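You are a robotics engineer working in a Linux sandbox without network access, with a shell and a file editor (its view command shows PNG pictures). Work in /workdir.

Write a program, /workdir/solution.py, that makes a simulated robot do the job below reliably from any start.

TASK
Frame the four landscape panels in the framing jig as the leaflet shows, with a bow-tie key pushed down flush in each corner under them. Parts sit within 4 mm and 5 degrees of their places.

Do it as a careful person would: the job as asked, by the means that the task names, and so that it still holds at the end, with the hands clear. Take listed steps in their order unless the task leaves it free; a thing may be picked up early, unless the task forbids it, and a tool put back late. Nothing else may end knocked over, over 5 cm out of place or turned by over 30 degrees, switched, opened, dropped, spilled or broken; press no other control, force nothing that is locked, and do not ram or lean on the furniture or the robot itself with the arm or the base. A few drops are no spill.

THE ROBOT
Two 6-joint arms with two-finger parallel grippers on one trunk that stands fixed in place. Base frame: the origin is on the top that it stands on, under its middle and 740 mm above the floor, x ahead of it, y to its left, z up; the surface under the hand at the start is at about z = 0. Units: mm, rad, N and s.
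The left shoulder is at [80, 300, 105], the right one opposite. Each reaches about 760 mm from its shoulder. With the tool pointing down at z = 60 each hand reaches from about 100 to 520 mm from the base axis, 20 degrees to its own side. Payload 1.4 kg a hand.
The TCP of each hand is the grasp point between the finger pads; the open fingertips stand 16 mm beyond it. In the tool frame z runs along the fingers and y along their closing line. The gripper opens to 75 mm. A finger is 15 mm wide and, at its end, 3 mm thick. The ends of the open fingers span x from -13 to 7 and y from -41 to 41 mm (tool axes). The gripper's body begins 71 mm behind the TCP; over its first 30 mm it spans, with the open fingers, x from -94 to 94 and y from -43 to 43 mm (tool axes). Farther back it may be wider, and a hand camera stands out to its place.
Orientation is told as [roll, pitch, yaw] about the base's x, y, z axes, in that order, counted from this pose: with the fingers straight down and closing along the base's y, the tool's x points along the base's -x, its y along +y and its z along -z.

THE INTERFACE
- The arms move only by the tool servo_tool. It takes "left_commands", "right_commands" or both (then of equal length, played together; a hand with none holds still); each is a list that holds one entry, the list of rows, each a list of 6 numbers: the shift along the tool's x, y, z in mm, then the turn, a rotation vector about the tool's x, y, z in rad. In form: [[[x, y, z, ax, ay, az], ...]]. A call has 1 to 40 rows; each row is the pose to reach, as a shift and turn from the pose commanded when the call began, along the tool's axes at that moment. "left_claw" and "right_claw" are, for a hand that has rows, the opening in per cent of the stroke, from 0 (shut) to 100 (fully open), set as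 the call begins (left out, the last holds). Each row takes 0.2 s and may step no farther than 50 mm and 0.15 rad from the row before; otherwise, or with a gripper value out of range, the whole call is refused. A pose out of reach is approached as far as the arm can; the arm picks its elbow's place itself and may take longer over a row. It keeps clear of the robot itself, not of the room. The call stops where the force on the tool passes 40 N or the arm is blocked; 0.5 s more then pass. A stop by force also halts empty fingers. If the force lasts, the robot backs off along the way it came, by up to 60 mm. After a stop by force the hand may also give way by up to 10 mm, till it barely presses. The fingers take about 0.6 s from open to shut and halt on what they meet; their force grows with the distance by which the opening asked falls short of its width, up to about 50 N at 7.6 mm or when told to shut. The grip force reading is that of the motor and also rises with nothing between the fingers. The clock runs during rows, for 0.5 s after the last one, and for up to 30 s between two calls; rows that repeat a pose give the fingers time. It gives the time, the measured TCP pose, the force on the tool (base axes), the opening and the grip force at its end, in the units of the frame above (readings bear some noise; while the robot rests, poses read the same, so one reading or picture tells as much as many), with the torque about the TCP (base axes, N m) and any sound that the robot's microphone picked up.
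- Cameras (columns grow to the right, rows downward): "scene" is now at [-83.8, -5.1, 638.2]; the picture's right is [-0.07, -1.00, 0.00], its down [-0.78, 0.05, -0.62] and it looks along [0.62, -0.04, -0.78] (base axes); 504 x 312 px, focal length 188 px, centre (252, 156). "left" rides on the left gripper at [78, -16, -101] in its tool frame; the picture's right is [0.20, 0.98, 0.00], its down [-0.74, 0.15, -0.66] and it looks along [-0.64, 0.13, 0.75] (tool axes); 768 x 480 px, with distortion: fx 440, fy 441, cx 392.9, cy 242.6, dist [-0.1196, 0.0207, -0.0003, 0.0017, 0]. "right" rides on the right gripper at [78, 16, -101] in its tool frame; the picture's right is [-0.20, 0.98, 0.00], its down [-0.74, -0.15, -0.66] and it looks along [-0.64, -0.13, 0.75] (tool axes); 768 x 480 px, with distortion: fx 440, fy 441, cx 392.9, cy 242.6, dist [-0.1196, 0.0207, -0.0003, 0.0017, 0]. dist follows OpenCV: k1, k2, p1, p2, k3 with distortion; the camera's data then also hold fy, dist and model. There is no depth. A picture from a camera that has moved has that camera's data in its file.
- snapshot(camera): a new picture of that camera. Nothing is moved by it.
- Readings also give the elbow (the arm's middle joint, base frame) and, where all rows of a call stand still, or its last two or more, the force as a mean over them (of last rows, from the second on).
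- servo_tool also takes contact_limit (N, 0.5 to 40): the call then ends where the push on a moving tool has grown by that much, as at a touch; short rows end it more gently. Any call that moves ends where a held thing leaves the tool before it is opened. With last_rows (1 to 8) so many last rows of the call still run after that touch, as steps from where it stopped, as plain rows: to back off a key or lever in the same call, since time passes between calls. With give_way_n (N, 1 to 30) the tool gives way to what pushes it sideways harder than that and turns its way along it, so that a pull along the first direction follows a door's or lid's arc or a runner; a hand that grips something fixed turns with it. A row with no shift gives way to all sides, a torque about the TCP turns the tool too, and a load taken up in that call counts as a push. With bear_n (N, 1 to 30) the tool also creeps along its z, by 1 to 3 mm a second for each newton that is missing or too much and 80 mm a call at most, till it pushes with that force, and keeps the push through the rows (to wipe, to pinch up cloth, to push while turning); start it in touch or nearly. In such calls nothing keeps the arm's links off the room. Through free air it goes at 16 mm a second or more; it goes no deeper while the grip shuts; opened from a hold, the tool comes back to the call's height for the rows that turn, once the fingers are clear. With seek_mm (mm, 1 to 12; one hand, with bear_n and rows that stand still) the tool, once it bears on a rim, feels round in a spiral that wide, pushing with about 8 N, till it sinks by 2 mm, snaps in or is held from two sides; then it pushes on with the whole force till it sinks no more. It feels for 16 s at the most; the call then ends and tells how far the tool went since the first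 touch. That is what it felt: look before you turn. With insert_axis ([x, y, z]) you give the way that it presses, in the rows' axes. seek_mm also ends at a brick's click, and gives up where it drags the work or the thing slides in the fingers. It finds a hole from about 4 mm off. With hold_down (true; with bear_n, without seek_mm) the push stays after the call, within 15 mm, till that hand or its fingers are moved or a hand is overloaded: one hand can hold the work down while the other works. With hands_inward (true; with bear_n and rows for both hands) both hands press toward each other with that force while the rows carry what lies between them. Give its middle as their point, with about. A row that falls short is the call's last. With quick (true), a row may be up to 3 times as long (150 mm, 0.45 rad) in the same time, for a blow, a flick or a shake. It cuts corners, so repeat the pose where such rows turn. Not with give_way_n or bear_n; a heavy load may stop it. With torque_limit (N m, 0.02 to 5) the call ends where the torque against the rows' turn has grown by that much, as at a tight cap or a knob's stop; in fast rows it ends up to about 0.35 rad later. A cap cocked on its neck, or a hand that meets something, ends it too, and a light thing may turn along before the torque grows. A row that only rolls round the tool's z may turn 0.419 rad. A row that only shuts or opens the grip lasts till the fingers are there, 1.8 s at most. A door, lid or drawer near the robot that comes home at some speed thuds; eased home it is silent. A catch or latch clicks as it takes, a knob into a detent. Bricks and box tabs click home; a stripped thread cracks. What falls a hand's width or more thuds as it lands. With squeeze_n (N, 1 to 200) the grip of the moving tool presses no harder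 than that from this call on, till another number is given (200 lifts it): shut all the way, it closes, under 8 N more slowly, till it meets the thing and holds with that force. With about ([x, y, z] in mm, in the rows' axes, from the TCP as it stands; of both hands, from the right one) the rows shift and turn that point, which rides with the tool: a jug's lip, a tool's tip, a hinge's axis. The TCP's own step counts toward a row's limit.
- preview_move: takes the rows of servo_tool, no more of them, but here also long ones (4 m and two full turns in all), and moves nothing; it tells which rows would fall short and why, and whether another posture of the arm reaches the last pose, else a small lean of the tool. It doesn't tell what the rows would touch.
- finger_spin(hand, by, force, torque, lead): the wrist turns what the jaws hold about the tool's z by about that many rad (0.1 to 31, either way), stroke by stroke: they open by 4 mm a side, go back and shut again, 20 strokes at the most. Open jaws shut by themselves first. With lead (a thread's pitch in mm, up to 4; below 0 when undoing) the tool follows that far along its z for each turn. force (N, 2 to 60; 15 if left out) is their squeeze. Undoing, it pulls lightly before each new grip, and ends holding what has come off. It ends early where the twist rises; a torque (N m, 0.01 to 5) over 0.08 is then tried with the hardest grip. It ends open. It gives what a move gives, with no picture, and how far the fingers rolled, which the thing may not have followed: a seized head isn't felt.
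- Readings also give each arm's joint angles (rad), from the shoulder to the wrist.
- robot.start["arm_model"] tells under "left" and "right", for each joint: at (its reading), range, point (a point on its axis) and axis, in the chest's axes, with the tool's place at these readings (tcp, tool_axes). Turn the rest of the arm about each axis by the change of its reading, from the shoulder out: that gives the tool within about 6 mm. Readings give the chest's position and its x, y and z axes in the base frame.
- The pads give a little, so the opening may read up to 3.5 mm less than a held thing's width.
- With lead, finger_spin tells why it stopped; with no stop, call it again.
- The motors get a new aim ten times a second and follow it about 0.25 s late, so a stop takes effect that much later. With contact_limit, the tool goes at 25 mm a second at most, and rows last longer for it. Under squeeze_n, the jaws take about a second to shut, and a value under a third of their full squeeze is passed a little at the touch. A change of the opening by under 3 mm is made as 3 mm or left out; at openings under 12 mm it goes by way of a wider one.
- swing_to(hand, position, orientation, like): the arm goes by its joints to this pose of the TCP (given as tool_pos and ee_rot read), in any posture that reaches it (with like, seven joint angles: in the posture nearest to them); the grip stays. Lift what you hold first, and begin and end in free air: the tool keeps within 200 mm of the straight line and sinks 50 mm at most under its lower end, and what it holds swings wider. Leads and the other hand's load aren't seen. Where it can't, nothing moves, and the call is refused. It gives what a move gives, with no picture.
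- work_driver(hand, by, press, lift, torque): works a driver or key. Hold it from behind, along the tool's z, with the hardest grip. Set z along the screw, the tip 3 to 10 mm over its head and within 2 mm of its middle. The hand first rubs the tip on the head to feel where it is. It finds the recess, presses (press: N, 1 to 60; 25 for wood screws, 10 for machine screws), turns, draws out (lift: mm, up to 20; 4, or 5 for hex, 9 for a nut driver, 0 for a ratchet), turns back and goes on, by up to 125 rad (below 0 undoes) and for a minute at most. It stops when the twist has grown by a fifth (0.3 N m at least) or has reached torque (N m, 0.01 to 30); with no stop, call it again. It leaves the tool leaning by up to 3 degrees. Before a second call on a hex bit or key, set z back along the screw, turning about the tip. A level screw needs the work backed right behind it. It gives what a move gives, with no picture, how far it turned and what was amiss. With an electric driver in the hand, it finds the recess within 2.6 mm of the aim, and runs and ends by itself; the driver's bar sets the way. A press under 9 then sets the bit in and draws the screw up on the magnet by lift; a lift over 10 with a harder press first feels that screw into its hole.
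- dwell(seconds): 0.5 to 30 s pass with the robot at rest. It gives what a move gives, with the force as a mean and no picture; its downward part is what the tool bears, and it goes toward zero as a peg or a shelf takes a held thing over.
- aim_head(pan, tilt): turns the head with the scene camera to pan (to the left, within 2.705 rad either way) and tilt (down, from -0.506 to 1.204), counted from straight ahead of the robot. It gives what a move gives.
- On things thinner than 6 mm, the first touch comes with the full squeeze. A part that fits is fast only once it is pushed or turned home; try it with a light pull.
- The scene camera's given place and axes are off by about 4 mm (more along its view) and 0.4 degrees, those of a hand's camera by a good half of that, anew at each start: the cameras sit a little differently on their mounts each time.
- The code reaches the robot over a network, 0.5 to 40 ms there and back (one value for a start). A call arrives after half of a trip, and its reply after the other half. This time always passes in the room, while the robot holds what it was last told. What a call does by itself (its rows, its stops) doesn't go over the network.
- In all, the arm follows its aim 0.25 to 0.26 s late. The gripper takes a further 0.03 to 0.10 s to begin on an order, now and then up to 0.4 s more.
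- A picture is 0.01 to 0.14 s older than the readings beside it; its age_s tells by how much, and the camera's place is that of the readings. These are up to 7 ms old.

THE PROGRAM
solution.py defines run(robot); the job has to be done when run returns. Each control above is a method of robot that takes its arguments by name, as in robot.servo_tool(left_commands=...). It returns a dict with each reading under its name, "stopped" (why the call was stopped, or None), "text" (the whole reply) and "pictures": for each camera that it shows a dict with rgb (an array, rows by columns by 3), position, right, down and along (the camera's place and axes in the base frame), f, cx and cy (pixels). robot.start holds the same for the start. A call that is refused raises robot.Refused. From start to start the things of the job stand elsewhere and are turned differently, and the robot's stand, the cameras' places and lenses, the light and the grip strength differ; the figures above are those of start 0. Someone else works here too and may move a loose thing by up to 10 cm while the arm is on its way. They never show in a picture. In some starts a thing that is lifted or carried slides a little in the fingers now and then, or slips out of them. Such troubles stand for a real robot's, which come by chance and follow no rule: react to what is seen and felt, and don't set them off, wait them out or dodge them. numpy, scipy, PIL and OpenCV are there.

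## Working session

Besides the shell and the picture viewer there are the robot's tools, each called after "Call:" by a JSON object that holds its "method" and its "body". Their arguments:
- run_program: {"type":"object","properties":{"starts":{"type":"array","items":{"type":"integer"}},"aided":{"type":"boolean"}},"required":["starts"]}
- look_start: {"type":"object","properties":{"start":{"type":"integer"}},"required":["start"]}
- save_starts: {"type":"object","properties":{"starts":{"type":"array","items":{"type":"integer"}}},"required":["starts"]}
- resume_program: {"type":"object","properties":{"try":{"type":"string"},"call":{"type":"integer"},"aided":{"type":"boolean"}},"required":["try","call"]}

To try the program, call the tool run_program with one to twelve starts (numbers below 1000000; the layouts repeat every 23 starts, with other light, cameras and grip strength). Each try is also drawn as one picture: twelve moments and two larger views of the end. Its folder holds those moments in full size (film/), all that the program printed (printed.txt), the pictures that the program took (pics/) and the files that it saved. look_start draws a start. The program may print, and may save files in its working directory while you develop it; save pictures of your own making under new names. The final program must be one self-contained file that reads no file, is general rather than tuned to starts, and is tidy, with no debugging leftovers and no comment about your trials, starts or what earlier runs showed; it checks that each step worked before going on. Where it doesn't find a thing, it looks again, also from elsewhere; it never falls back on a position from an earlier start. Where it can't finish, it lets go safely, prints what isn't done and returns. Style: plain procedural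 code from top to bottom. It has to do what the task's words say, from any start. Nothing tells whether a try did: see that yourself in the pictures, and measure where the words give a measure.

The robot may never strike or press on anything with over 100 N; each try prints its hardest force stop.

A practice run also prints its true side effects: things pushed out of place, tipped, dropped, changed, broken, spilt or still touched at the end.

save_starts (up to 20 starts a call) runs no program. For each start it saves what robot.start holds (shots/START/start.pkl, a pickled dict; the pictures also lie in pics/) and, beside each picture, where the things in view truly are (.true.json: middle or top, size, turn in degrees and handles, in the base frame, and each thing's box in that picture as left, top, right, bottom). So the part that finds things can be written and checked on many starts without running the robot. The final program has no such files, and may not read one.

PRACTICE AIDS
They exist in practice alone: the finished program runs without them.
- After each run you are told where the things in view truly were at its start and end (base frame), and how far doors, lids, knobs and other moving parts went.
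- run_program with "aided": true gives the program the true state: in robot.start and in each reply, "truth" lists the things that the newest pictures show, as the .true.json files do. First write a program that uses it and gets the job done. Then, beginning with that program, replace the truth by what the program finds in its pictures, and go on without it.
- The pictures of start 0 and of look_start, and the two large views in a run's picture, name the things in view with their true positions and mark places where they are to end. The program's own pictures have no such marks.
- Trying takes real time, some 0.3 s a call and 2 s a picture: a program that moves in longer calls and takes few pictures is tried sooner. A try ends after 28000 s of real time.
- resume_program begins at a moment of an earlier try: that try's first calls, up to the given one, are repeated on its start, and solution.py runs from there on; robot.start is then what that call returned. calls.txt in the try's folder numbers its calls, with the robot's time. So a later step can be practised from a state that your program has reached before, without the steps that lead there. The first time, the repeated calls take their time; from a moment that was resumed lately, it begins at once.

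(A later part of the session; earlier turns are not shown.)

```bash
cd /workdir && cat src/s1_geom.py src/s2_vis.py src/s3_world.py
```

```text
"""Frame four landscape panels: rails into the jig, bow-tie keys into the corners, panels onto the pegs.

Parts are found by fitting their known shapes to the pictures. The same fits calibrate the arms and
steer every pick and placement. Units are mm and rad; a pose is a 4 x 4 matrix in the base frame.
"""
import itertools

import numpy as np
from PIL import Image, ImageDraw
from scipy import ndimage
from scipy.spatial import ConvexHull
from scipy.spatial.transform import Rotation

# ---------------------------------------------------------------- poses

UP = np.array([0.0, 0.0, 1.0])
DOWNWARD = np.diag([-1.0, 1.0, -1.0])


def unit(vector):
    return np.asarray(vector) / (np.linalg.norm(vector) + 1e-30)


def turn(vector):
    angle = np.linalg.norm(vector)
    x, y, z = unit(vector)
    cross = np.array([[0, -z, y], [z, 0, -x], [-y, x, 0]])
    return np.eye(3) + np.sin(angle) * cross + (1 - np.cos(angle)) * cross @ cross


def turn_of(matrix):
    return Rotation.from_matrix(matrix[:3, :3]).as_rotvec()


def pose(position=(0, 0, 0), rotation=np.eye(3)):
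    result = np.eye(4)
    result[:3, :3], result[:3, 3] = rotation, position
    return result


def level(x, y, z, yaw=0.0):
    return pose([x, y, z], turn(UP * yaw))


def inverse(frame):
    return pose(-frame[:3, :3].T @ frame[:3, 3], frame[:3, :3].T)


def apply(frame, points):
    return np.asarray(points) @ frame[:3, :3].T + frame[:3, 3]


def yaw_of(frame):
    return np.arctan2(frame[1, 0] - frame[0, 1], frame[0, 0] + frame[1, 1])


def tilt_of(frame):
    return np.arccos(np.clip(frame[2, 2], -1, 1))


def wrap(angle):
    return (angle + np.pi) % (2 * np.pi) - np.pi


def moved(frame, shift=(0, 0, 0), twist=(0, 0, 0), about=None):
    """The frame turned about a point (its own origin if none is given) and shifted, in base axes."""
    about = frame[:3, 3] if about is None else about
    rotation = turn(twist)
    return pose(about + shift - rotation @ about, rotation) @ frame


def change(start, end):
    """The shift and twist that take one frame to another."""
    return np.r_[end[:3, 3] - start[:3, 3], turn_of(end[:3, :3] @ start[:3, :3].T)]


def distance(a, b):
    return np.linalg.norm(a[:3, 3] - b[:3, 3])


# ---------------------------------------------------------------- arm kinematics

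SIDE = {'left': 1, 'right': -1}
JOINT_LOW = np.array([-2.583, -1.536, 0.035, -1.536, 0.035, -2.059])
JOINT_HIGH = np.array([3.019, 2.059, 3.054, 1.536, 3.107, 2.059])


def arm_base(hand):
    return np.array([60.0, 300 * SIDE[hand], 0])


def chain(hand, joints):
    """The tool pose, and a point and the direction of every joint axis."""
    side = SIDE[hand]
    points = arm_base(hand) + [[0, 0, 0], [20, 0, 105], [20, 0, 369], [-40, 0, 614], [-40, 0, 688], [-40, 0, 688]]
    axes = np.array([[0, 0, -side], [0, 1, 0], [0, 1, 0], [0, 1, 0], [-side, 0, 0], [0, 1, 0.0]])
    frame = np.eye(4)
    for i, angle in enumerate(joints):
        rotation = turn(axes[i] * angle)
        step = pose(points[i] - rotation @ points[i], rotation)
        points[i], axes[i] = apply(frame, points[i]), frame[:3, :3] @ axes[i]
        frame = frame @ step
    return frame @ pose([64, 133.7 * side, 688], [[1, 0, 0], [0, 0, -side], [0, side, 0]]), points, axes


def forward(hand, joints):
    return chain(hand, joints)[0]


def wrist_of(tool):
    return apply(tool, [-44, 0, -166.3])


def joints_for(hand, tool):
    """Joint angles for a tool pose, or None if it is beyond reach."""
    side, x_axis, z_axis = SIDE[hand], tool[:3, 0], tool[:3, 2]
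    wrist = wrist_of(tool) - arm_base(hand)
    azimuth = np.arctan2(wrist[1], wrist[0])
    outward = np.array([np.cos(azimuth), np.sin(azimuth), 0])
    swing = np.arccos(np.clip(-side * (z_axis[1] * outward[0] - z_axis[0] * outward[1]), -1, 1))
    slope = np.arctan2(z_axis @ outward, z_axis[2]) % (2 * np.pi)
    out, high = np.hypot(*wrist[:2]) - 20 - 74 * np.sin(slope), wrist[2] - 105 - 74 * np.cos(slope)
    upper, lower = 264, np.hypot(60, 245)
    cosine = (out ** 2 + high ** 2 - upper ** 2 - lower ** 2) / (2 * upper * lower)
    if abs(cosine) > 1:
        return None
    bend = np.arccos(cosine)
    shoulder = np.arctan2(out, high) - np.arctan2(lower * np.sin(bend), upper + lower * cosine)
    elbow = bend + np.arctan2(60, 245)
    hinge = np.cos(slope) * outward - np.sin(slope) * UP
    roll = -side * np.arctan2(-hinge @ tool[:3, 1], hinge @ x_axis)
    return np.array([-side * azimuth, shoulder, elbow, slope - shoulder - elbow, swing, roll])


def tool_pose(position, yaw, pitch=0.0):
    return pose(position, turn(UP * yaw) @ turn([0, pitch, 0]) @ DOWNWARD)


# ---------------------------------------------------------------- shapes

PLATE_TOP, BOARD_TOP, LEDGE_TOP, RAIL_TOP, PANEL_TOP, KEY_TOP = 13.6, 9.0, 18.0, 36.0, 24.0, 15.0
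RAIL_HALF = {'long': 143.0, 'short': 98.0}
WALL, NOTCH_AT = 9.8, 43.6
FINGER_TIP = 15.0
PANEL_ORDER = ('green', 'yellow', 'orange', 'blue')
PANEL_PITCH = 63.2
ORDER = ('long', 'short', 'key') + PANEL_ORDER
SUPPORTS = ('jig', 'board')
DECKS = dict(jig=(162, 117, PLATE_TOP), board=(145, 155, BOARD_TOP), **{kind: (25, 76, PANEL_TOP) for kind in PANEL_ORDER},
             **{kind: (half - 20, 24, LEDGE_TOP) for kind, half in RAIL_HALF.items()})
PATCHES = {  # place along the panel, half width and colour of each patch of its picture
    'green': [(-64, 22, (50, 105, 52)), (-26, 22, (95, 155, 68)), (14, 22, (180, 212, 150)), (66, 22, (180, 210, 152))],
    'yellow': [(-68, 22, (150, 130, 40)), (-30, 22, (210, 168, 40)), (52, 7, (215, 115, 55)), (24, 22, (235, 224, 145))],
    'orange': [(-62, 22, (135, 50, 35)), (-10, 22, (212, 122, 50)), (42, 7, (165, 48, 45)), (67, 22, (228, 180, 135))],
    'blue': [(-68, 22, (58, 86, 148)), (-40, 22, (103, 153, 208)), (0, 12, (226, 232, 240)), (66, 22, (168, 196, 224))],
}
RAIL_COLOUR, BLOCK_COLOUR = (138, 93, 45), (195, 160, 118)
PLATE_COLOUR, BOARD_COLOUR, KEY_COLOUR = (68, 70, 74), (72, 96, 84), (22, 22, 22)


def ring_of(points):
    return list(zip(points, np.roll(points, -1, axis=0)))


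def lifted(outline, z):
    return np.c_[np.array(outline, float), np.full(len(outline), z)]


def prism(outline, low, high):
    return np.r_[lifted(outline, low), lifted(outline, high)]


def prism_edges(corners):
    low, high = np.split(corners, 2)
    return ring_of(low) + ring_of(high) + list(zip(low, high))


def box(x, y, low, high):
    return prism([(x, y), (-x, y), (-x, -y), (x, -y)], low, high)


def planes_of(solids):
    """Face equations of convex solids, padded to one array."""
    faces = [np.unique(ConvexHull(solid).equations.round(5), axis=0) for solid in solids]
    most = max(map(len, faces))
    return np.array([face[np.arange(most) % len(face)] for face in faces])


def placed_planes(shape, frame):
    return shape['planes'] @ inverse(frame)


def gap_to(planes, points):
    """Roughly the distance of each point from the nearest solid; negative inside."""
    return (planes[..., :3] @ points.T + planes[..., 3:]).max(1).min(0)


def hidden(planes, eye, points, slack=0.25):
    """Which points are hidden from the eye by one of the solids."""
    at_eye = (planes[..., :3] @ eye + planes[..., 3] + slack)[..., None]
    at_point = planes[..., :3] @ points.T + planes[..., 3:] + slack
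    share = at_eye / np.where(at_eye == at_point, 1e-9, at_eye - at_point)
    enter = np.where(at_eye > 0, np.where(at_point > 0, 2, share), 0).max(1)
    leave = np.where((at_eye <= 0) & (at_point > 0), share, 1).min(1)
    return (enter < leave).any(0)


def scatter(corners, count, margin=0.0):
    low, high = corners.min(0) - margin, corners.max(0) + margin
    return low + (high - low) * (np.arange(1, count + 1)[:, None] * [0.8191725, 0.6710436, 0.5497005] % 1)


def make_shape(solids, edges, paint, margin):
    """Solids and edges, points of known colour, and points just outside that should not have it."""
    planes, corners = planes_of(solids), np.vstack(solids)
    inside = np.vstack([points for points, _ in paint])
    tint = np.concatenate([np.full(len(points), i) for i, (points, _) in enumerate(paint)])
    around = scatter(corners, 20000, margin)
    gap = gap_to(planes, around)
    around = around[(gap > margin / 5) & (gap < margin) & (around[:, 2] > 0) & (around[:, 2] < corners[:, 2].max())][:300]
    nearest = np.linalg.norm(around[:, None] - inside, axis=2).argmin(1)
    return dict(solids=solids, planes=planes, corners=corners, edges=np.array(edges, float), inside=inside, around=around,
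                colours=[colour for _, colour in paint], inside_tint=tint, around_tint=tint[nearest])


def filling(solids, count):
    points = scatter(np.vstack(solids), 20000)
    return points[gap_to(planes_of(solids), points) < -0.3][:count]


def rim(x, y, z, count):
    points = scatter(box(x - 2, y - 2, z, z), 10 * count)
    return points[(abs(points[:, 0]) > x - 14) | (abs(points[:, 1]) > y - 14)][:count]


def jig_shape():
    profile = [(0, PLATE_TOP), (11.5, PLATE_TOP), (11.5, 26), (2.4, 26), (0, 20)]
    blocks = []
    for sx, sy in itertools.product((1, -1), repeat=2):
        blocks.append(np.array([(sx * x, sy * (99.3 + out), z) for x in (103.4, 139.5) for out, z in profile]))
        blocks.append(np.array([(sx * (144.3 + out), sy * y, z) for y in (58.4, 94.5) for out, z in profile]))
    plate = box(*DECKS['jig'][:2], 0, PLATE_TOP)
    edges = ring_of(plate[4:]) + [edge for block in blocks for edge in prism_edges(block)]
    dark = rim(*DECKS['jig'], 300)
    dark = dark[gap_to(planes_of(blocks), dark) > 5][:120]
    wood = np.vstack([filling([block], 14) for block in blocks])
    return make_shape([plate] + blocks, edges, [(dark, PLATE_COLOUR), (wood, BLOCK_COLOUR)], 10)


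def board_shape():
    slab = box(*DECKS['board'][:2], 0, BOARD_TOP)
    return make_shape([slab], ring_of(slab[4:]), [(rim(*DECKS['board'], 200), BOARD_COLOUR)], 12)


def rail_shape(half):
    """A mitred rail along x: the wall at y = -24, the ledge inward of it, half a bow-tie notch at each end."""
    def notch(end):
        steps = [(-4.5, 0), (-7.47, 12.25), (7.47, 12.25), (4.5, 0)]
        return [(end * (half - (NOTCH_AT + along + deep) / 2 ** 0.5), -24 + (NOTCH_AT + along - deep) / 2 ** 0.5)
                for along, deep in steps]
    inner, right, left = WALL - 24, notch(1), notch(-1)
    wall = [(half, -24), (half - WALL, inner), (WALL - half, inner), (-half, -24)]
    foot = [(half, -24), (half - 48, 24), (48 - half, 24), (-half, -24)]
    ledge = [wall[1]] + right + foot[1:3] + left[::-1] + [wall[2]]
    edges = ring_of(lifted(wall, RAIL_TOP)) + ring_of(lifted(ledge, LEDGE_TOP)) + ring_of(lifted(foot, 0))
    for outline, low, high in [(wall[::3], 0, RAIL_TOP), (wall[1:3], LEDGE_TOP, RAIL_TOP),
                               (foot[1:3], 0, LEDGE_TOP), (right + left, 3, LEDGE_TOP)]:
        edges += list(zip(lifted(outline, low), lifted(outline, high)))
    parts = [[(right[1][0], inner), right[1], right[2], (right[2][0], 24), (left[2][0], 24), left[2], left[1], (left[1][0], inner)]]
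    for cut, near, far in ((right, wall[1], foot[1]), (left, wall[2], foot[2])):
        parts += [[near, cut[0], cut[1], (cut[1][0], inner)], [cut[2], cut[3], far, (cut[2][0], 24)]]
    solids = [prism(wall, 0, RAIL_TOP), prism(foot, 0, 3)] + [prism(part, 0, LEDGE_TOP) for part in parts]
    return make_shape(solids, edges, [(filling(solids, 200), RAIL_COLOUR)], 8)


def key_shape():
    """The bow-tie key as it shows in pictures, where its rounded edges make it a little smaller than it is."""
    outline, low, high = [(11.88, 6.8), (0, 3.8), (-11.88, 6.8), (-11.88, -6.8), (0, -3.8), (11.88, -6.8)], 0.25, KEY_TOP - 0.25
    solids = [prism(outline[1:5], low, high), prism(outline[4:] + outline[:2], low, high)]
    return make_shape(solids, prism_edges(prism(outline, low, high)), [(filling(solids, 150), KEY_COLOUR)], 5)


def panel_shape(patches):
    """A panel along y, with its sun toward +y."""
    slab = box(25, 76, 0, PANEL_TOP)
    paint = [(scatter(box(half, 7, PANEL_TOP, PANEL_TOP), 2 * half + 6) + [0, y, 0], colour) for y, half, colour in patches]
    return make_shape([slab], prism_edges(slab), paint, 8)


def finger_solids(width):
    """Both fingers in the tool frame at this opening, each in three tapering pieces."""
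    sections = [(14, 6.1, -5.8, -0.15, 2.85), (-12.7, 6.2, -29.4, 0.7, 7.6), (-55, 6.4, -65.5, 3.4, 25.2), (-80, 6.4, -94, 3.4, 26)]
    solids = []
    for side in (1, -1):
        cuts = np.array([[(front, inner, z), (front, outer, z), (back, inner + 3, z), (back, inner, z)]
                         for z, front, back, inner, outer in sections])
        cuts[..., 1] = side * (cuts[..., 1] + width / 2)
        solids += [cuts[i:i + 2].reshape(-1, 3) for i in range(3)]
    return solids


SHAPES = dict(jig=jig_shape(), board=board_shape(), key=key_shape(),
              **{kind: rail_shape(half) for kind, half in RAIL_HALF.items()},
              **{kind: panel_shape(patches) for kind, patches in PATCHES.items()})


# ---------------------------------------------------------------- pictures

def project(view, points):
    """Pixels and depths of base-frame points."""
    local = (points - view['pose'][:3, 3].astype(points.dtype)) @ view['pose'][:3, :3].astype(points.dtype)
    depth = np.maximum(local[..., 2], 1)
    x, y = local[..., 0] / depth, local[..., 1] / depth
    k1, k2, p1, p2, _ = view['dist']
    r2 = np.minimum(x * x + y * y, 3)
    gain = 1 + r2 * (k1 + r2 * k2)
    x, y = x * gain + 2 * p1 * x * y + p2 * (r2 + 2 * x * x), y * gain + 2 * p2 * x * y + p1 * (r2 + 2 * y * y)
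    return np.stack([view['fx'] * x + view['cx'], view['fy'] * y + view['cy']], -1), depth


def cell_of(view, pixels):
    """Flat pixel indices; whatever lies outside lands on the border, which is never open."""
    rows, columns = view['open'].shape
    pixels = (pixels + 0.5).astype(np.int32)
    return np.clip(pixels[..., 1], 0, rows - 1) * columns + np.clip(pixels[..., 0], 0, columns - 1)


def in_sight(view, points):
    return view['open'].ravel()[cell_of(view, project(view, points)[0])]


def sample(image, pixels):
    rows, columns = image.shape[:2]
    x, y = np.clip(pixels[..., 0], 0, columns - 1.01), np.clip(pixels[..., 1], 0, rows - 1.01)
    index = y.astype(int) * columns + x.astype(int)
    a, b = (x % 1)[..., None].astype(np.float32), (y % 1)[..., None].astype(np.float32)
    flat = image.reshape(rows * columns, -1)
    top = flat[index] * (1 - a) + flat[index + 1] * a
    return top + (flat[index + columns] * (1 - a) + flat[index + columns + 1] * a - top) * b


def white_of(rgb):
    """The colour of the table, which is the brightest grey thing that fills much of a picture."""
    pixels = rgb[::4, ::4].reshape(-1, 3).astype(float)
    grey = pixels[np.ptp(np.log(pixels + 8), axis=1) < 0.3]
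    return np.median(grey[grey.sum(1) >= np.percentile(grey.sum(1), 65)], axis=0)


def tone_of(rgb):
    logs = np.log(np.asarray(rgb, np.float32) + 10)
    return logs[..., 0] - logs[..., 1], logs[..., 2] - logs[..., 1], logs[..., 1]
< truncated lines 352-523 >
...aring = abs(own @ thing['pose'][:3, :2]) / (np.linalg.norm(own, axis=1, keepdims=True) + 1e-9)
        thing['support'], thing['agreement'] = agree.sum(), agree.sum() / (len(agree) + 5)
        thing['weakest'] = ((agree @ bearing + 2) / (bearing.sum(0) + 3)).min()
    return np.linalg.inv(information)


def clarity(view, pixels, along, across):
    """From 0 to 1, how clear an edge in this direction the picture has at each pixel."""
    sides = [sample(view['image'], pixels + side * way) for way in (across, along) for side in (1, -1)]
    contrast = np.linalg.norm(sides[0] - sides[1], axis=-1) - np.linalg.norm(sides[2] - sides[3], axis=-1)
    return np.clip((contrast * 6 / np.sqrt(sides[0].mean(-1) + 10) - 2) / 9, 0, 1)


def slip_of(view, thing, others, span):
    """The shift along the thing's own x and y at which it fits the picture clearly better; mostly there is none."""
    points, directions = visible_edges(view, thing, others)
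    _, along, across, slopes = edge_frames(view, points, directions)
    steps, slip = np.arange(-span, span + 0.1, 0.6), np.zeros(3)
    for axis in thing['pose'][:3, :2].T:
        bearing = abs(slopes @ axis) / (np.linalg.norm(slopes, axis=1) + 1e-9)
        keep, shifts = bearing > 0.2, steps[:, None] * axis + slip
        pixels = project(view, points[keep] + shifts[:, None])[0]
        weights = bearing[keep] * view['open'].ravel()[cell_of(view, pixels)]
        merit = (clarity(view, pixels, along[keep], across[keep]) * weights).sum(1) / (weights.sum(1) + 6) - 0.03 * (steps / span) ** 2
        merit += colour_match(view, thing['shape'], thing['pose'], shifts, screens_for(thing, others))[0]
        if merit.max() > merit[abs(steps) < 1].max() + 0.08:
            slip = shifts[merit.argmax()]
    return slip


def fit_alone(view, thing, give, others=(), reaches=(7, 5, 4, 3, 2, 2)):
    """Fits one thing with the camera held still."""
    fit_edges(dict(view), [thing], [view['pose'], thing['pose']], np.diag(np.r_[np.zeros(6), give] ** 2), others, reaches)


# ---------------------------------------------------------------- what is known about the arms and the parts

ARMS, THINGS, STATE = {}, [], {}
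ARM_DOUBT = np.array([0.015, 0.02, 0.02, 0.025, 0.025, 0.06, 3, 3, 2])
PLAY = np.array([1.2, 1.2, 1.0, 0.005, 0.005, 0.004])
DRIFT = np.array([1, 1, 0.1, 0.001, 0.001, 0.008])
KEY_SIZE_DOUBT = 0.025
WORK_AREA = (20, 530, -720, 520)


class Trouble(Exception):
    """A step did not go as planned."""


def camera_mount(hand):
    side = SIDE[hand]
    axes = [[0.2028 * side, -0.7385, -0.6430], [0.9792, 0.1530 * side, 0.1332 * side], [0, -0.6566, 0.7542]]
    return pose([78.3, -16 * side, -100.3], Rotation.from_matrix(axes).as_matrix())


def read_pose(reply, hand):
    return pose(reply[hand + '_tool_pos'], Rotation.from_euler('xyz', reply[hand + '_ee_rot']).as_matrix() @ DOWNWARD)


def note_reading(reply):
    for hand, arm in ARMS.items():
        if hand + '_tool_pos' in reply:
            joints = joints_for(hand, read_pose(reply, hand))
            arm['joints'] = np.delete(reply[hand + '_joint angles'], 2) if joints is None else joints
            arm['width'], arm['squeeze'] = reply[hand + '_grip_width'], reply[hand + '_finger_force']


def begin(robot):
    """Each arm has nine errors to be learnt: six joint offsets and a shift of its base."""
    THINGS.clear()
    STATE.update(covariance=np.diag(np.r_[ARM_DOUBT, ARM_DOUBT] ** 2), white={}, failed=[], daring=0, searches=0, surveyed=False)
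    for i, hand in enumerate(SIDE):
        ARMS[hand] = dict(slot=np.arange(9) + 9 * i, errors=np.zeros(9), local=np.eye(4), mount=camera_mount(hand),
                          command=read_pose(robot.start, hand), lag=np.zeros(6), held=None, parked=False, adrift=False)
    note_reading(robot.start)


def tool_of(hand):
    """Where the tool truly is: the reading, the learnt errors and what the last picture showed beyond them."""
    arm = ARMS[hand]
    return arm['local'] @ moved(forward(hand, arm['joints'] + arm['errors'][:6]), arm['errors'][6:])


def motor_joints(hand, tool):
    """The readings at which the tool is truly at this pose."""
    arm = ARMS[hand]
    joints = joints_for(hand, moved(inverse(arm['local']) @ tool, -arm['errors'][6:]))
    if joints is None:
        raise Trouble('a pose is out of reach')
    return joints - arm['errors'][:6]


def add_thing(kind, frame, doubt):
    size = len(STATE['covariance'])
    STATE['covariance'] = np.pad(STATE['covariance'], (0, 6))
    THINGS.append(dict(kind=kind, shape=SHAPES[kind], slot=np.arange(6) + size, placed=False))
    put(THINGS[-1], frame, doubt)
    return THINGS[-1]


def put(thing, frame, doubt):
    """Believes the thing to be at this pose, this surely, whatever was believed before."""
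    slot, covariance = thing['slot'], STATE['covariance']
    covariance[slot], covariance[:, slot] = 0, 0
    covariance[slot, slot] = np.square(doubt)
    thing['pose'] = frame


def loosen(thing, doubt):
    STATE['covariance'][thing['slot'], thing['slot']] += np.square(doubt)


def forget(thing):
    THINGS[:] = [other for other in THINGS if other is not thing]


def resting(*kinds):
    held = [arm['held'] for arm in ARMS.values()]
    return [thing for thing in THINGS if (not kinds or thing['kind'] in kinds) and all(thing is not other for other in held)]


def solids_of(thing):
    return [apply(thing['pose'], solid) for solid in thing['shape']['solids']]


def middle_of(thing):
    corners = thing['shape']['corners']
    return apply(thing['pose'], (corners.min(0) + corners.max(0)) / 2)


def top_of(thing):
    return (thing['shape']['corners'] @ thing['pose'][2, :3]).max() + thing['pose'][2, 3]


def floor_at(points):
    """The height of the table under each point, or of the board, plate, panel or ledge that lies level there."""
    heights = np.zeros(len(points))
    for thing in resting(*DECKS):
        over = (abs(apply(inverse(thing['pose']), points)[:, :2]) < DECKS[thing['kind']][:2]).all(1) & (tilt_of(thing['pose']) < 0.1)
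        heights = np.maximum(heights, over * (thing['pose'][2, 3] + DECKS[thing['kind']][2]))
    return heights


def robot_solids(own=None):
    """Rough blocks around the post and the arms; of a camera's own arm only the base."""
    def link(a, b, radius):
        ball = radius * scatter(box(1, 1, -1, 1), 40)
        ball *= radius / np.linalg.norm(ball, axis=1, keepdims=True)
        return [np.r_[ball + a + (b - a) * i / 4, ball + a + (b - a) * (i + 1) / 4] for i in range(4)]
    solids = link(np.array([0.0, 0, 10]), np.array([-10.0, 0, 60]), 60) + link(np.array([-10.0, 0, 60]), np.array([-110.0, 0, 330]), 42)
    for hand, arm in ARMS.items():
        tool, points, _ = chain(hand, arm['joints'])
        solids += [box(46, 110, 0, 12) + arm_base(hand)] + link(points[0], points[1], 54)
        if hand != own:
            neck = apply(tool, [0, 0, -90])
            solids += link(points[1], points[2], 36) + link(points[2], points[3], 48) + link(points[3], points[4], 45)
            solids += link(points[4], neck, 45) + link(apply(tool, [-70, 0, -90]), apply(tool, [85, 0, -105]), 45)
            solids += [apply(tool, solid) for solid in finger_solids(arm['width'])]
    return solids


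def white_for(camera, picture):
    """The camera's colour cast is taken once, from a picture that shows much of the table."""
    return STATE['white'].setdefault(camera, white_of(picture['rgb']))


def scene_view(picture):
    view = make_view(picture, given_pose(picture), white_of(picture['rgb']))
    cover(view, robot_solids(), 1)
    return view


def calibrate_mount(robot, hand):
    """Finds where the camera sits on the hand from the outline of the open fingers."""
    picture = robot.snapshot(camera=hand)['pictures'][hand]
    solids = finger_solids(ARMS[hand]['width'])
    edges = [(piece[i], piece[i + 4]) for piece in solids[:2] + solids[3:5] for i in (1, 3)]
    edges += [(piece[0], piece[i]) for piece in solids[::3] for i in (1, 3)]
    fingers = dict(shape=dict(planes=planes_of(solids), edges=np.array(edges)), pose=np.eye(4))
    view = make_view(picture, camera_mount(hand), white_for(hand, picture))
    view['open'][385:] = False
    dark = STATE['white'][hand].mean() * 0.42
    outline = dict(view, image=view['image'].max(2, keepdims=True).clip(dark, 1.4 * dark))
    doubt = np.diag(np.r_[4, 4, 4, 0.004, 0.004, 0.004, np.zeros(6)] ** 2)
    fit_edges(outline, [fingers], [camera_mount(hand), np.eye(4)], doubt, reaches=(30, 22, 15, 10, 6, 4))
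    view['pose'] = outline['pose']
    fit_edges(view, [fingers], [camera_mount(hand), np.eye(4)], doubt, reaches=(4, 3, 2, 2))
    ARMS[hand]['mount'] = view['pose']
    return fingers['agreement'] > 0.6


def hand_view(robot, hand):
    """A new picture with the robot masked out. A held part is measured in the hand, then masked too."""
    arm = ARMS[hand]
    picture = robot.snapshot(camera=hand)['pictures'][hand]
    view = make_view(picture, arm['mount'], white_for(hand, picture))
    view['open'][400:] = False
    cover(view, finger_solids(arm['width']), 3)
    if arm['held'] is not None:
        measure_grip(view, arm['held'])
        cover(view, [apply(arm['held']['grip'], solid) for solid in arm['held']['shape']['solids']], 3)
    view['pose'] = tool_of(hand) @ arm['mount']
    cover(view, robot_solids(hand), 3)
    return view


def measure_grip(view, thing):
    """Updates the pose of a held part in the tool frame. It can only slide and swing between the pads.

    A key is too small for the picture to tell its distance or its swing."""
    give, best = np.diag(np.r_[np.zeros(6), 1.0, 0.5, 1.0, 0.02, 0.04, 0.015] ** 2), None
    if thing['kind'] == 'key':
        ray = unit((thing['grip'][:3, 3] - view['pose'][:3, 3]) * [1, 0, 1])
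        give[6:9, 6:9] -= np.outer(ray, ray)
        give[9:, 9:] /= 100
    for slide, sink in ((0, 0), (3, 0), (-3, 0), (0, 3), (-3, 4), (3, 4)):
        trial = dict(thing, pose=moved(thing['grip'], [slide, 0, sink]))
        fit_edges(dict(view), [trial], [view['pose'], thing['grip']], give)
        if best is None or trial['support'] > 1.15 * best['support']:
            best = trial
        if best['agreement'] > 0.7:
            break
    thing['agreement'] = best['agreement']
    if best['agreement'] > 0.35:
        thing['grip'] = best['pose']


def match_of(view, thing):
    match, share = colour_match(view, thing['shape'], thing['pose'], np.zeros((1, 3)), screens_for(thing, resting()))
    return match[0], share[0]


def anchored(thing):
    """The jig, once it is known, and what is seated in it do not go anywhere."""
    return thing['placed'] or thing['kind'] == 'jig' and STATE['surveyed']


def fits_well(view, thing):
    colour = match_of(view, thing)[0]
    agreement, weakest = (0.55, 0.3) if anchored(thing) else (0.48, 0.38) if thing['kind'] == 'key' and colour > 0.3 else (0.55, 0.55)
    return thing['agreement'] > agreement and thing['weakest'] > weakest and colour > 0.12


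def update(view, hand, wanted=()):
    """Fits the camera and all things in sight to one picture and folds the result into the beliefs."""
    arm, things = ARMS[hand], resting()
    tool, points, axes = chain(hand, arm['joints'] + arm['errors'][:6])
    expected = moved(tool, arm['errors'][6:]) @ arm['mount']
    for thing in things:
        thing['seen'] = False
        loosen(thing, DRIFT * (0.03 if thing['kind'] == 'jig' else 0.12 if thing['placed'] else 0.4))
    before = {id(thing): thing['pose'] for thing in things}
    camera_rows = np.zeros((6, len(STATE['covariance'])))
    camera_rows[:, arm['slot']] = np.c_[np.c_[np.cross(axes, expected[:3, 3] - points), axes].T, np.eye(6, 3)]
    sighted = [thing for thing in things if match_of(view, thing)[1] > 0.12
               and (np.linalg.norm(middle_of(thing) - view['pose'][:3, 3]) < 420 or thing['kind'] in SUPPORTS)]
    for attempt in range(5):
        if not sighted:
            return
        rows = np.vstack([camera_rows] + [np.eye(camera_rows.shape[1])[thing['slot']] for thing in sighted])
        prior = rows @ STATE['covariance'] @ rows.T
        prior[:6, :6] += np.diag(PLAY ** 2)
        for i, thing in enumerate(sighted):
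            blur = KEY_SIZE_DOUBT * (thing['pose'][:3, 3] - expected[:3, 3]) * (thing['kind'] == 'key')
            prior[6 * i + 6:6 * i + 9, 6 * i + 6:6 * i + 9] += np.outer(blur, blur)
        if attempt == 0:
            for i, thing in enumerate(sighted):
                line_up(view, thing, prior[np.ix_(*[np.r_[:6, 6 * i + 6:6 * i + 12]] * 2)], any(thing is other for other in wanted))
        priors = [expected] + [before[id(thing)] for thing in sighted]
        posterior = fit_edges(view, sighted, priors, prior, things)
        slips = [slip_of(view, thing, things, 9 if thing['kind'] == 'key' else 24)
                 if attempt < 2 and thing['weakest'] < 0.8 and not anchored(thing) else np.zeros(3) for thing in sighted]
        for thing, slip in zip(sighted, slips):
            thing['pose'] = moved(thing['pose'], slip)
            loosen(thing, np.r_[slip, 0, 0, np.linalg.norm(slip) / 300] * (0.3 if thing['kind'] == 'jig' else 1))
        if np.any(slips):
            continue
        poor = [thing for thing in sighted if not fits_well(view, thing)]
        if not poor:
            break
        for thing in sighted if attempt == 4 else poor:
            thing['pose'] = before[id(thing)]
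        sighted = [thing for thing in sighted if all(thing is not other for other in poor)]
    else:
        return
    frames = [view['pose']] + [thing['pose'] for thing in sighted]
    gain = STATE['covariance'] @ rows.T @ np.linalg.inv(prior + 1e-10 * np.eye(len(prior)))
    step = gain @ np.concatenate([change(a, b) for a, b in zip(priors, frames)])
    STATE['covariance'] -= gain @ (prior - posterior) @ gain.T
    for thing in things:
        thing['pose'] = moved(before[id(thing)], step[thing['slot'][:3]], step[thing['slot'][3:]])
    for other in ARMS.values():
        other['errors'] += step[other['slot']]
    for thing in sighted:
        thing['seen'] = True
    arm['local'] = np.eye(4)
    arm['local'] = view['pose'] @ inverse(tool_of(hand) @ arm['mount'])


def line_up(view, thing, covariance, wanted):
    """Shifts a thing onto its colours in the picture, unless its place there is known well enough already."""
    lever = thing['pose'][:3, 3] - view['pose'][:3, 3]
    relative = np.c_[-np.eye(6), np.eye(6)]
    relative[:3, 3:6] = np.cross(np.eye(3), lever)
    doubt = np.sqrt(np.diag(relative @ covariance @ relative.T))
    if wanted and not anchored(thing) or doubt[:2].max() > 3:
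        span, swing = np.clip(2.5 * doubt[:2].max(), 6, 24), np.clip(2.5 * doubt[5], 0.03, 0.4)
        thing['pose'] = scan(view, thing['shape'], thing['pose'], span, swing, screens_for(thing, resting()))[0]


def look(robot, hand, *wanted):
    view = hand_view(robot, hand)
    update(view, hand, wanted)
    return view
```

```bash
cd /workdir && sed -n 45,230p src/s2_vis.py
```

```text
    logs = np.log(np.asarray(rgb, np.float32) + 10)
    return logs[..., 0] - logs[..., 1], logs[..., 2] - logs[..., 1], logs[..., 1]


def make_view(picture, camera_pose, white):
    image = ndimage.gaussian_filter(picture['rgb'].astype(np.float32), (0.6, 0.6, 0))
    opened = np.zeros(image.shape[:2], bool)
    opened[3:-3, 3:-3] = True
    return dict(image=image, tone=tone_of(image * (200 / white)), open=opened, maps={}, pose=camera_pose,
                fx=float(picture['f']), fy=float(picture.get('fy', picture['f'])), cx=float(picture['cx']),
                cy=float(picture['cy']), dist=[float(k) for k in picture.get('dist', [0] * 5)])


def given_pose(picture):
    left, _, right = np.linalg.svd(np.array([picture['right'], picture['down'], picture['along']]).T)
    return pose(picture['position'], left @ right)


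def cover(view, solids, margin):
    """Closes the parts of the picture that show these convex solids."""
    mask = Image.new('L', view['open'].shape[::-1])
    for solid in solids:
        pixels, depth = project(view, solid)
        if depth.min() > 15:
            outline = [tuple(p) for p in pixels[ConvexHull(pixels, qhull_options='QJ').vertices].tolist()]
            ImageDraw.Draw(mask).polygon(outline, fill=1)
    view['open'] = view['open'] & (ndimage.maximum_filter(np.array(mask), 2 * margin + 1) == 0)


def likeness(view, colour):
    """For every pixel, from 0 to 1, how much it looks like this colour in some light."""
    if colour not in view['maps']:
        red, blue, light = (seen - wanted for seen, wanted in zip(view['tone'], tone_of(colour)))
        hue = np.array(tone_of(colour)[:2])
        strength = np.linalg.norm(hue)
        a, b = hue / strength if strength > 0 else (1, 0)
        if colour == KEY_COLOUR:
            light = np.maximum(light, 0) * 0.8
        misfit = (((red * a + blue * b) / (0.11 + 0.3 * strength)) ** 2
                  + ((blue * a - red * b) / (0.11 + 0.04 * strength)) ** 2 + (light / 0.6) ** 2)
        view['maps'][colour] = np.exp(-misfit / 2).ravel().astype(np.float32)
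    return view['maps'][colour]


def colour_match(view, shape, frame, shifts, screens=None):
    """For each shift, how well the colours fit the shape there, and how much of it is in sight."""
    eye, count = view['pose'][:3, 3], len(shape['inside'])
    points = apply(frame, np.r_[shape['inside'], shape['around']])
    keep = np.r_[np.ones(count, bool), ~hidden(placed_planes(shape, frame), eye, 2 * points[count:] - eye, -1)]
    if screens is not None:
        keep &= ~hidden(screens, eye, points)
    cells = cell_of(view, project(view, (points[keep] + shifts[:, None]).astype(np.float32))[0])
    tints = np.r_[shape['inside_tint'], shape['around_tint']][keep]
    alike = np.zeros(cells.shape, np.float32)
    for i, colour in enumerate(shape['colours']):
        alike[:, tints == i] = likeness(view, colour)[cells[:, tints == i]]
    seen, inner = view['open'].ravel()[cells], keep[:count].sum()
    means = [(alike[:, part] * seen[:, part]).sum(1) / (seen[:, part].sum(1) + 6) for part in (slice(inner), slice(inner, None))]
    return means[0] - 0.8 * means[1], seen[:, :inner].sum(1) / count


def grid(span, step):
    ticks = np.arange(-round(span / step), round(span / step) + 1) * step
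    return np.array([(x, y, 0) for x in ticks for y in ticks], float)


def scan(view, shape, frame, span, swing, screens=None):
    """The pose within this span and swing about the vertical at which the colours fit best, and that fit."""
    size = np.ptp(shape['corners'], axis=0).max()
    for step, pull in ((span / 6, 0.04), (span / 18, 0.01)):
        shifts, found = grid(span, step), []
        turns = int(np.ceil(swing / min(0.3, 3.5 * step / size)))
        for yaw in np.linspace(-swing, swing, 2 * turns + 1):
            turned = moved(frame, twist=UP * yaw)
            match, share = colour_match(view, shape, turned, shifts, screens)
            merit = match * np.sqrt(np.minimum(share + 0.3, 1)) - pull * ((shifts ** 2).sum(1) / span ** 2 + (yaw / (swing + 0.1)) ** 2)
            best = merit.argmax()
            found.append((merit[best], match[best], moved(turned, shifts[best])))
        _, match, frame = max(found, key=lambda entry: entry[0])
        span, swing = step, swing / max(turns, 1)
    return frame, match


def edge_points(view, edges, screens, spacing=4.0):
    """Points on the visible stretches of these base-frame edges, a few pixels apart, with their directions."""
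    ends, depth = project(view, edges)
    lengths = np.linalg.norm(edges[:, 1] - edges[:, 0], axis=1)
    extent = np.where(depth.min(1) > 30, np.linalg.norm(ends[:, 1] - ends[:, 0], axis=1), 600)
    counts = np.minimum((extent - 3) / spacing, 6 + extent / (2.5 * spacing)).clip(0, 70).astype(int)
    index = np.repeat(np.arange(len(edges)), counts)
    share = (np.arange(len(index)) - np.repeat(np.cumsum(counts) - counts, counts) + 1) / (counts[index] + 1)
    span = edges[index, 1] - edges[index, 0]
    points, directions = edges[index, 0] + span * share[:, None], span / lengths[index, None]
    keep = in_sight(view, points) & (project(view, points)[1] > 30)
    keep[keep] = ~hidden(screens, view['pose'][:3, 3], points[keep])
    return points[keep], directions[keep]


def edge_frames(view, points, directions):
    """For points on edges: their pixels, the directions along and across, and the pixels moved across per mm."""
    pixels = project(view, points)[0]
    slopes = np.stack([(project(view, points + 0.1 * axis)[0] - pixels) / 0.1 for axis in np.eye(3)], -1)
    along = np.einsum('nij,nj->ni', slopes, directions)
    along /= np.linalg.norm(along, axis=1, keepdims=True) + 1e-9
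    across = along[:, ::-1] * [-1, 1]
    return pixels, along, across, np.einsum('ni,nij->nj', across, slopes)


def edge_offsets(view, points, directions, reach):
    """How far across each model edge the picture's edge lies, how clear it is, and the pixels per mm of motion."""
    pixels, along, across, slopes = edge_frames(view, points, directions)
    steps = np.arange(-reach - 1.4, reach + 1.41, 0.7)
    line = pixels[:, None] + steps[:, None] * across[:, None]
    profile = sum(sample(view['image'], line + side * along[:, None]) for side in (-1.5, 0, 1.5)) / 3
    slope = np.linalg.norm(profile[:, 2:] - profile[:, :-2], axis=2)
    clear = slope[:, 1:-1] * 8 / np.sqrt(profile[:, 2:-2].mean(2) + 10)
    peaks = (slope[:, 1:-1] >= slope[:, :-2]) & (slope[:, 1:-1] > slope[:, 2:]) & view['open'].ravel()[cell_of(view, line[:, 2:-2])]
    merit = peaks * (np.minimum(clear, 14) + 0.05 * clear) * np.exp(-(steps[2:-2] / reach) ** 2)
    row, best = np.arange(len(points)), merit.argmax(1)
    before, peak, after = (slope[row, best + i] for i in range(3))
    offsets = steps[best + 2] + 0.35 * np.clip((before - after) / np.minimum(before - 2 * peak + after, -1e-6), -1, 1)
    return offsets, peaks[row, best] * np.clip((clear[row, best] - 2) / 7, 0, 1), slopes


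def stack_planes(groups):
    most = max(group.shape[1] for group in groups)
    return np.concatenate([group[:, np.arange(most) % group.shape[1]] for group in groups])


def screens_for(thing, others):
    """The solids that can hide a thing. Loose parts are taken a little larger, so that touching edges are left out."""
    groups = [placed_planes(other['shape'], other['pose']) - [0, 0, 0, 0 if other['kind'] in SUPPORTS else 1.7]
              for other in others if other is not thing and other['kind'] != 'board']
    return stack_planes(groups + [np.array([[[0, 0, 0, 1.0]]])])


def visible_edges(view, thing, others):
    screens = stack_planes([placed_planes(thing['shape'], thing['pose']), screens_for(thing, others)])
    return edge_points(view, apply(thing['pose'], thing['shape']['edges']), screens)


def fit_edges(view, things, priors, covariance, others=(), reaches=(7, 5, 4, 3, 2, 2)):
    """Moves the camera and the things, as far as the covariance about their priors allows, until the edges agree."""
    stiffness = np.linalg.inv(covariance + 1e-10 * np.eye(len(covariance)))
    for count, reach in enumerate(reaches):
        if count % 3 == 0:
            local = []
            for thing in things:
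                points, directions = visible_edges(view, thing, others)
                local.append((apply(inverse(thing['pose']), points), directions @ thing['pose'][:3, :3]))
            owner = np.concatenate([np.full(len(points), i) for i, (points, _) in enumerate(local)])
        frames = [view['pose']] + [thing['pose'] for thing in things]
        points = np.vstack([apply(frame, own[0]) for frame, own in zip(frames[1:], local)])
        directions = np.vstack([own[1] @ frame[:3, :3].T for frame, own in zip(frames[1:], local)])
        offsets, clear, slopes = edge_offsets(view, points, directions, reach)
        design = np.zeros((len(points), len(frames), 6))
        for i, frame in enumerate(frames):
            mine = owner == i - 1 if i else slice(None)
            design[mine, i] = np.c_[slopes[mine], np.cross(points[mine] - frame[:3, 3], slopes[mine])] * (1 if i else -1)
        design = design.reshape(len(points), len(covariance))
        pull = stiffness @ np.concatenate([change(frame, prior) for frame, prior in zip(frames, priors)])
        misses = offsets
        for _ in range(4):
            weights = clear / (1 + (misses / (0.25 * reach)) ** 2) ** 1.5
            information = (design.T * weights) @ design + stiffness
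            step = np.linalg.solve(information, (design.T * weights) @ offsets + pull)
            misses = offsets - design @ step
        frames = [moved(frame, own[:3], own[3:]) for frame, own in zip(frames, step.reshape(-1, 6))]
        view['pose'] = frames[0]
        for thing, frame in zip(things, frames[1:]):
            thing['pose'] = frame
    for i, thing in enumerate(things):
        agree, own = (clear * (abs(misses) < 1))[owner == i], slopes[owner == i]
        bearing = abs(own @ thing['pose'][:3, :2]) / (np.linalg.norm(own, axis=1, keepdims=True) + 1e-9)
        thing['support'], thing['agreement'] = agree.sum(), agree.sum() / (len(agree) + 5)
        thing['weakest'] = ((agree @ bearing + 2) / (bearing.sum(0) + 3)).min()
    return np.linalg.inv(information)


def clarity(view, pixels, along, across):
    """From 0 to 1, how clear an edge in this direction the picture has at each pixel."""
    sides = [sample(view['image'], pixels + side * way) for way in (across, along) for side in (1, -1)]
    contrast = np.linalg.norm(sides[0] - sides[1], axis=-1) - np.linalg.norm(sides[2] - sides[3], axis=-1)
    return np.clip((contrast * 6 / np.sqrt(sides[0].mean(-1) + 10) - 2) / 9, 0, 1)
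```

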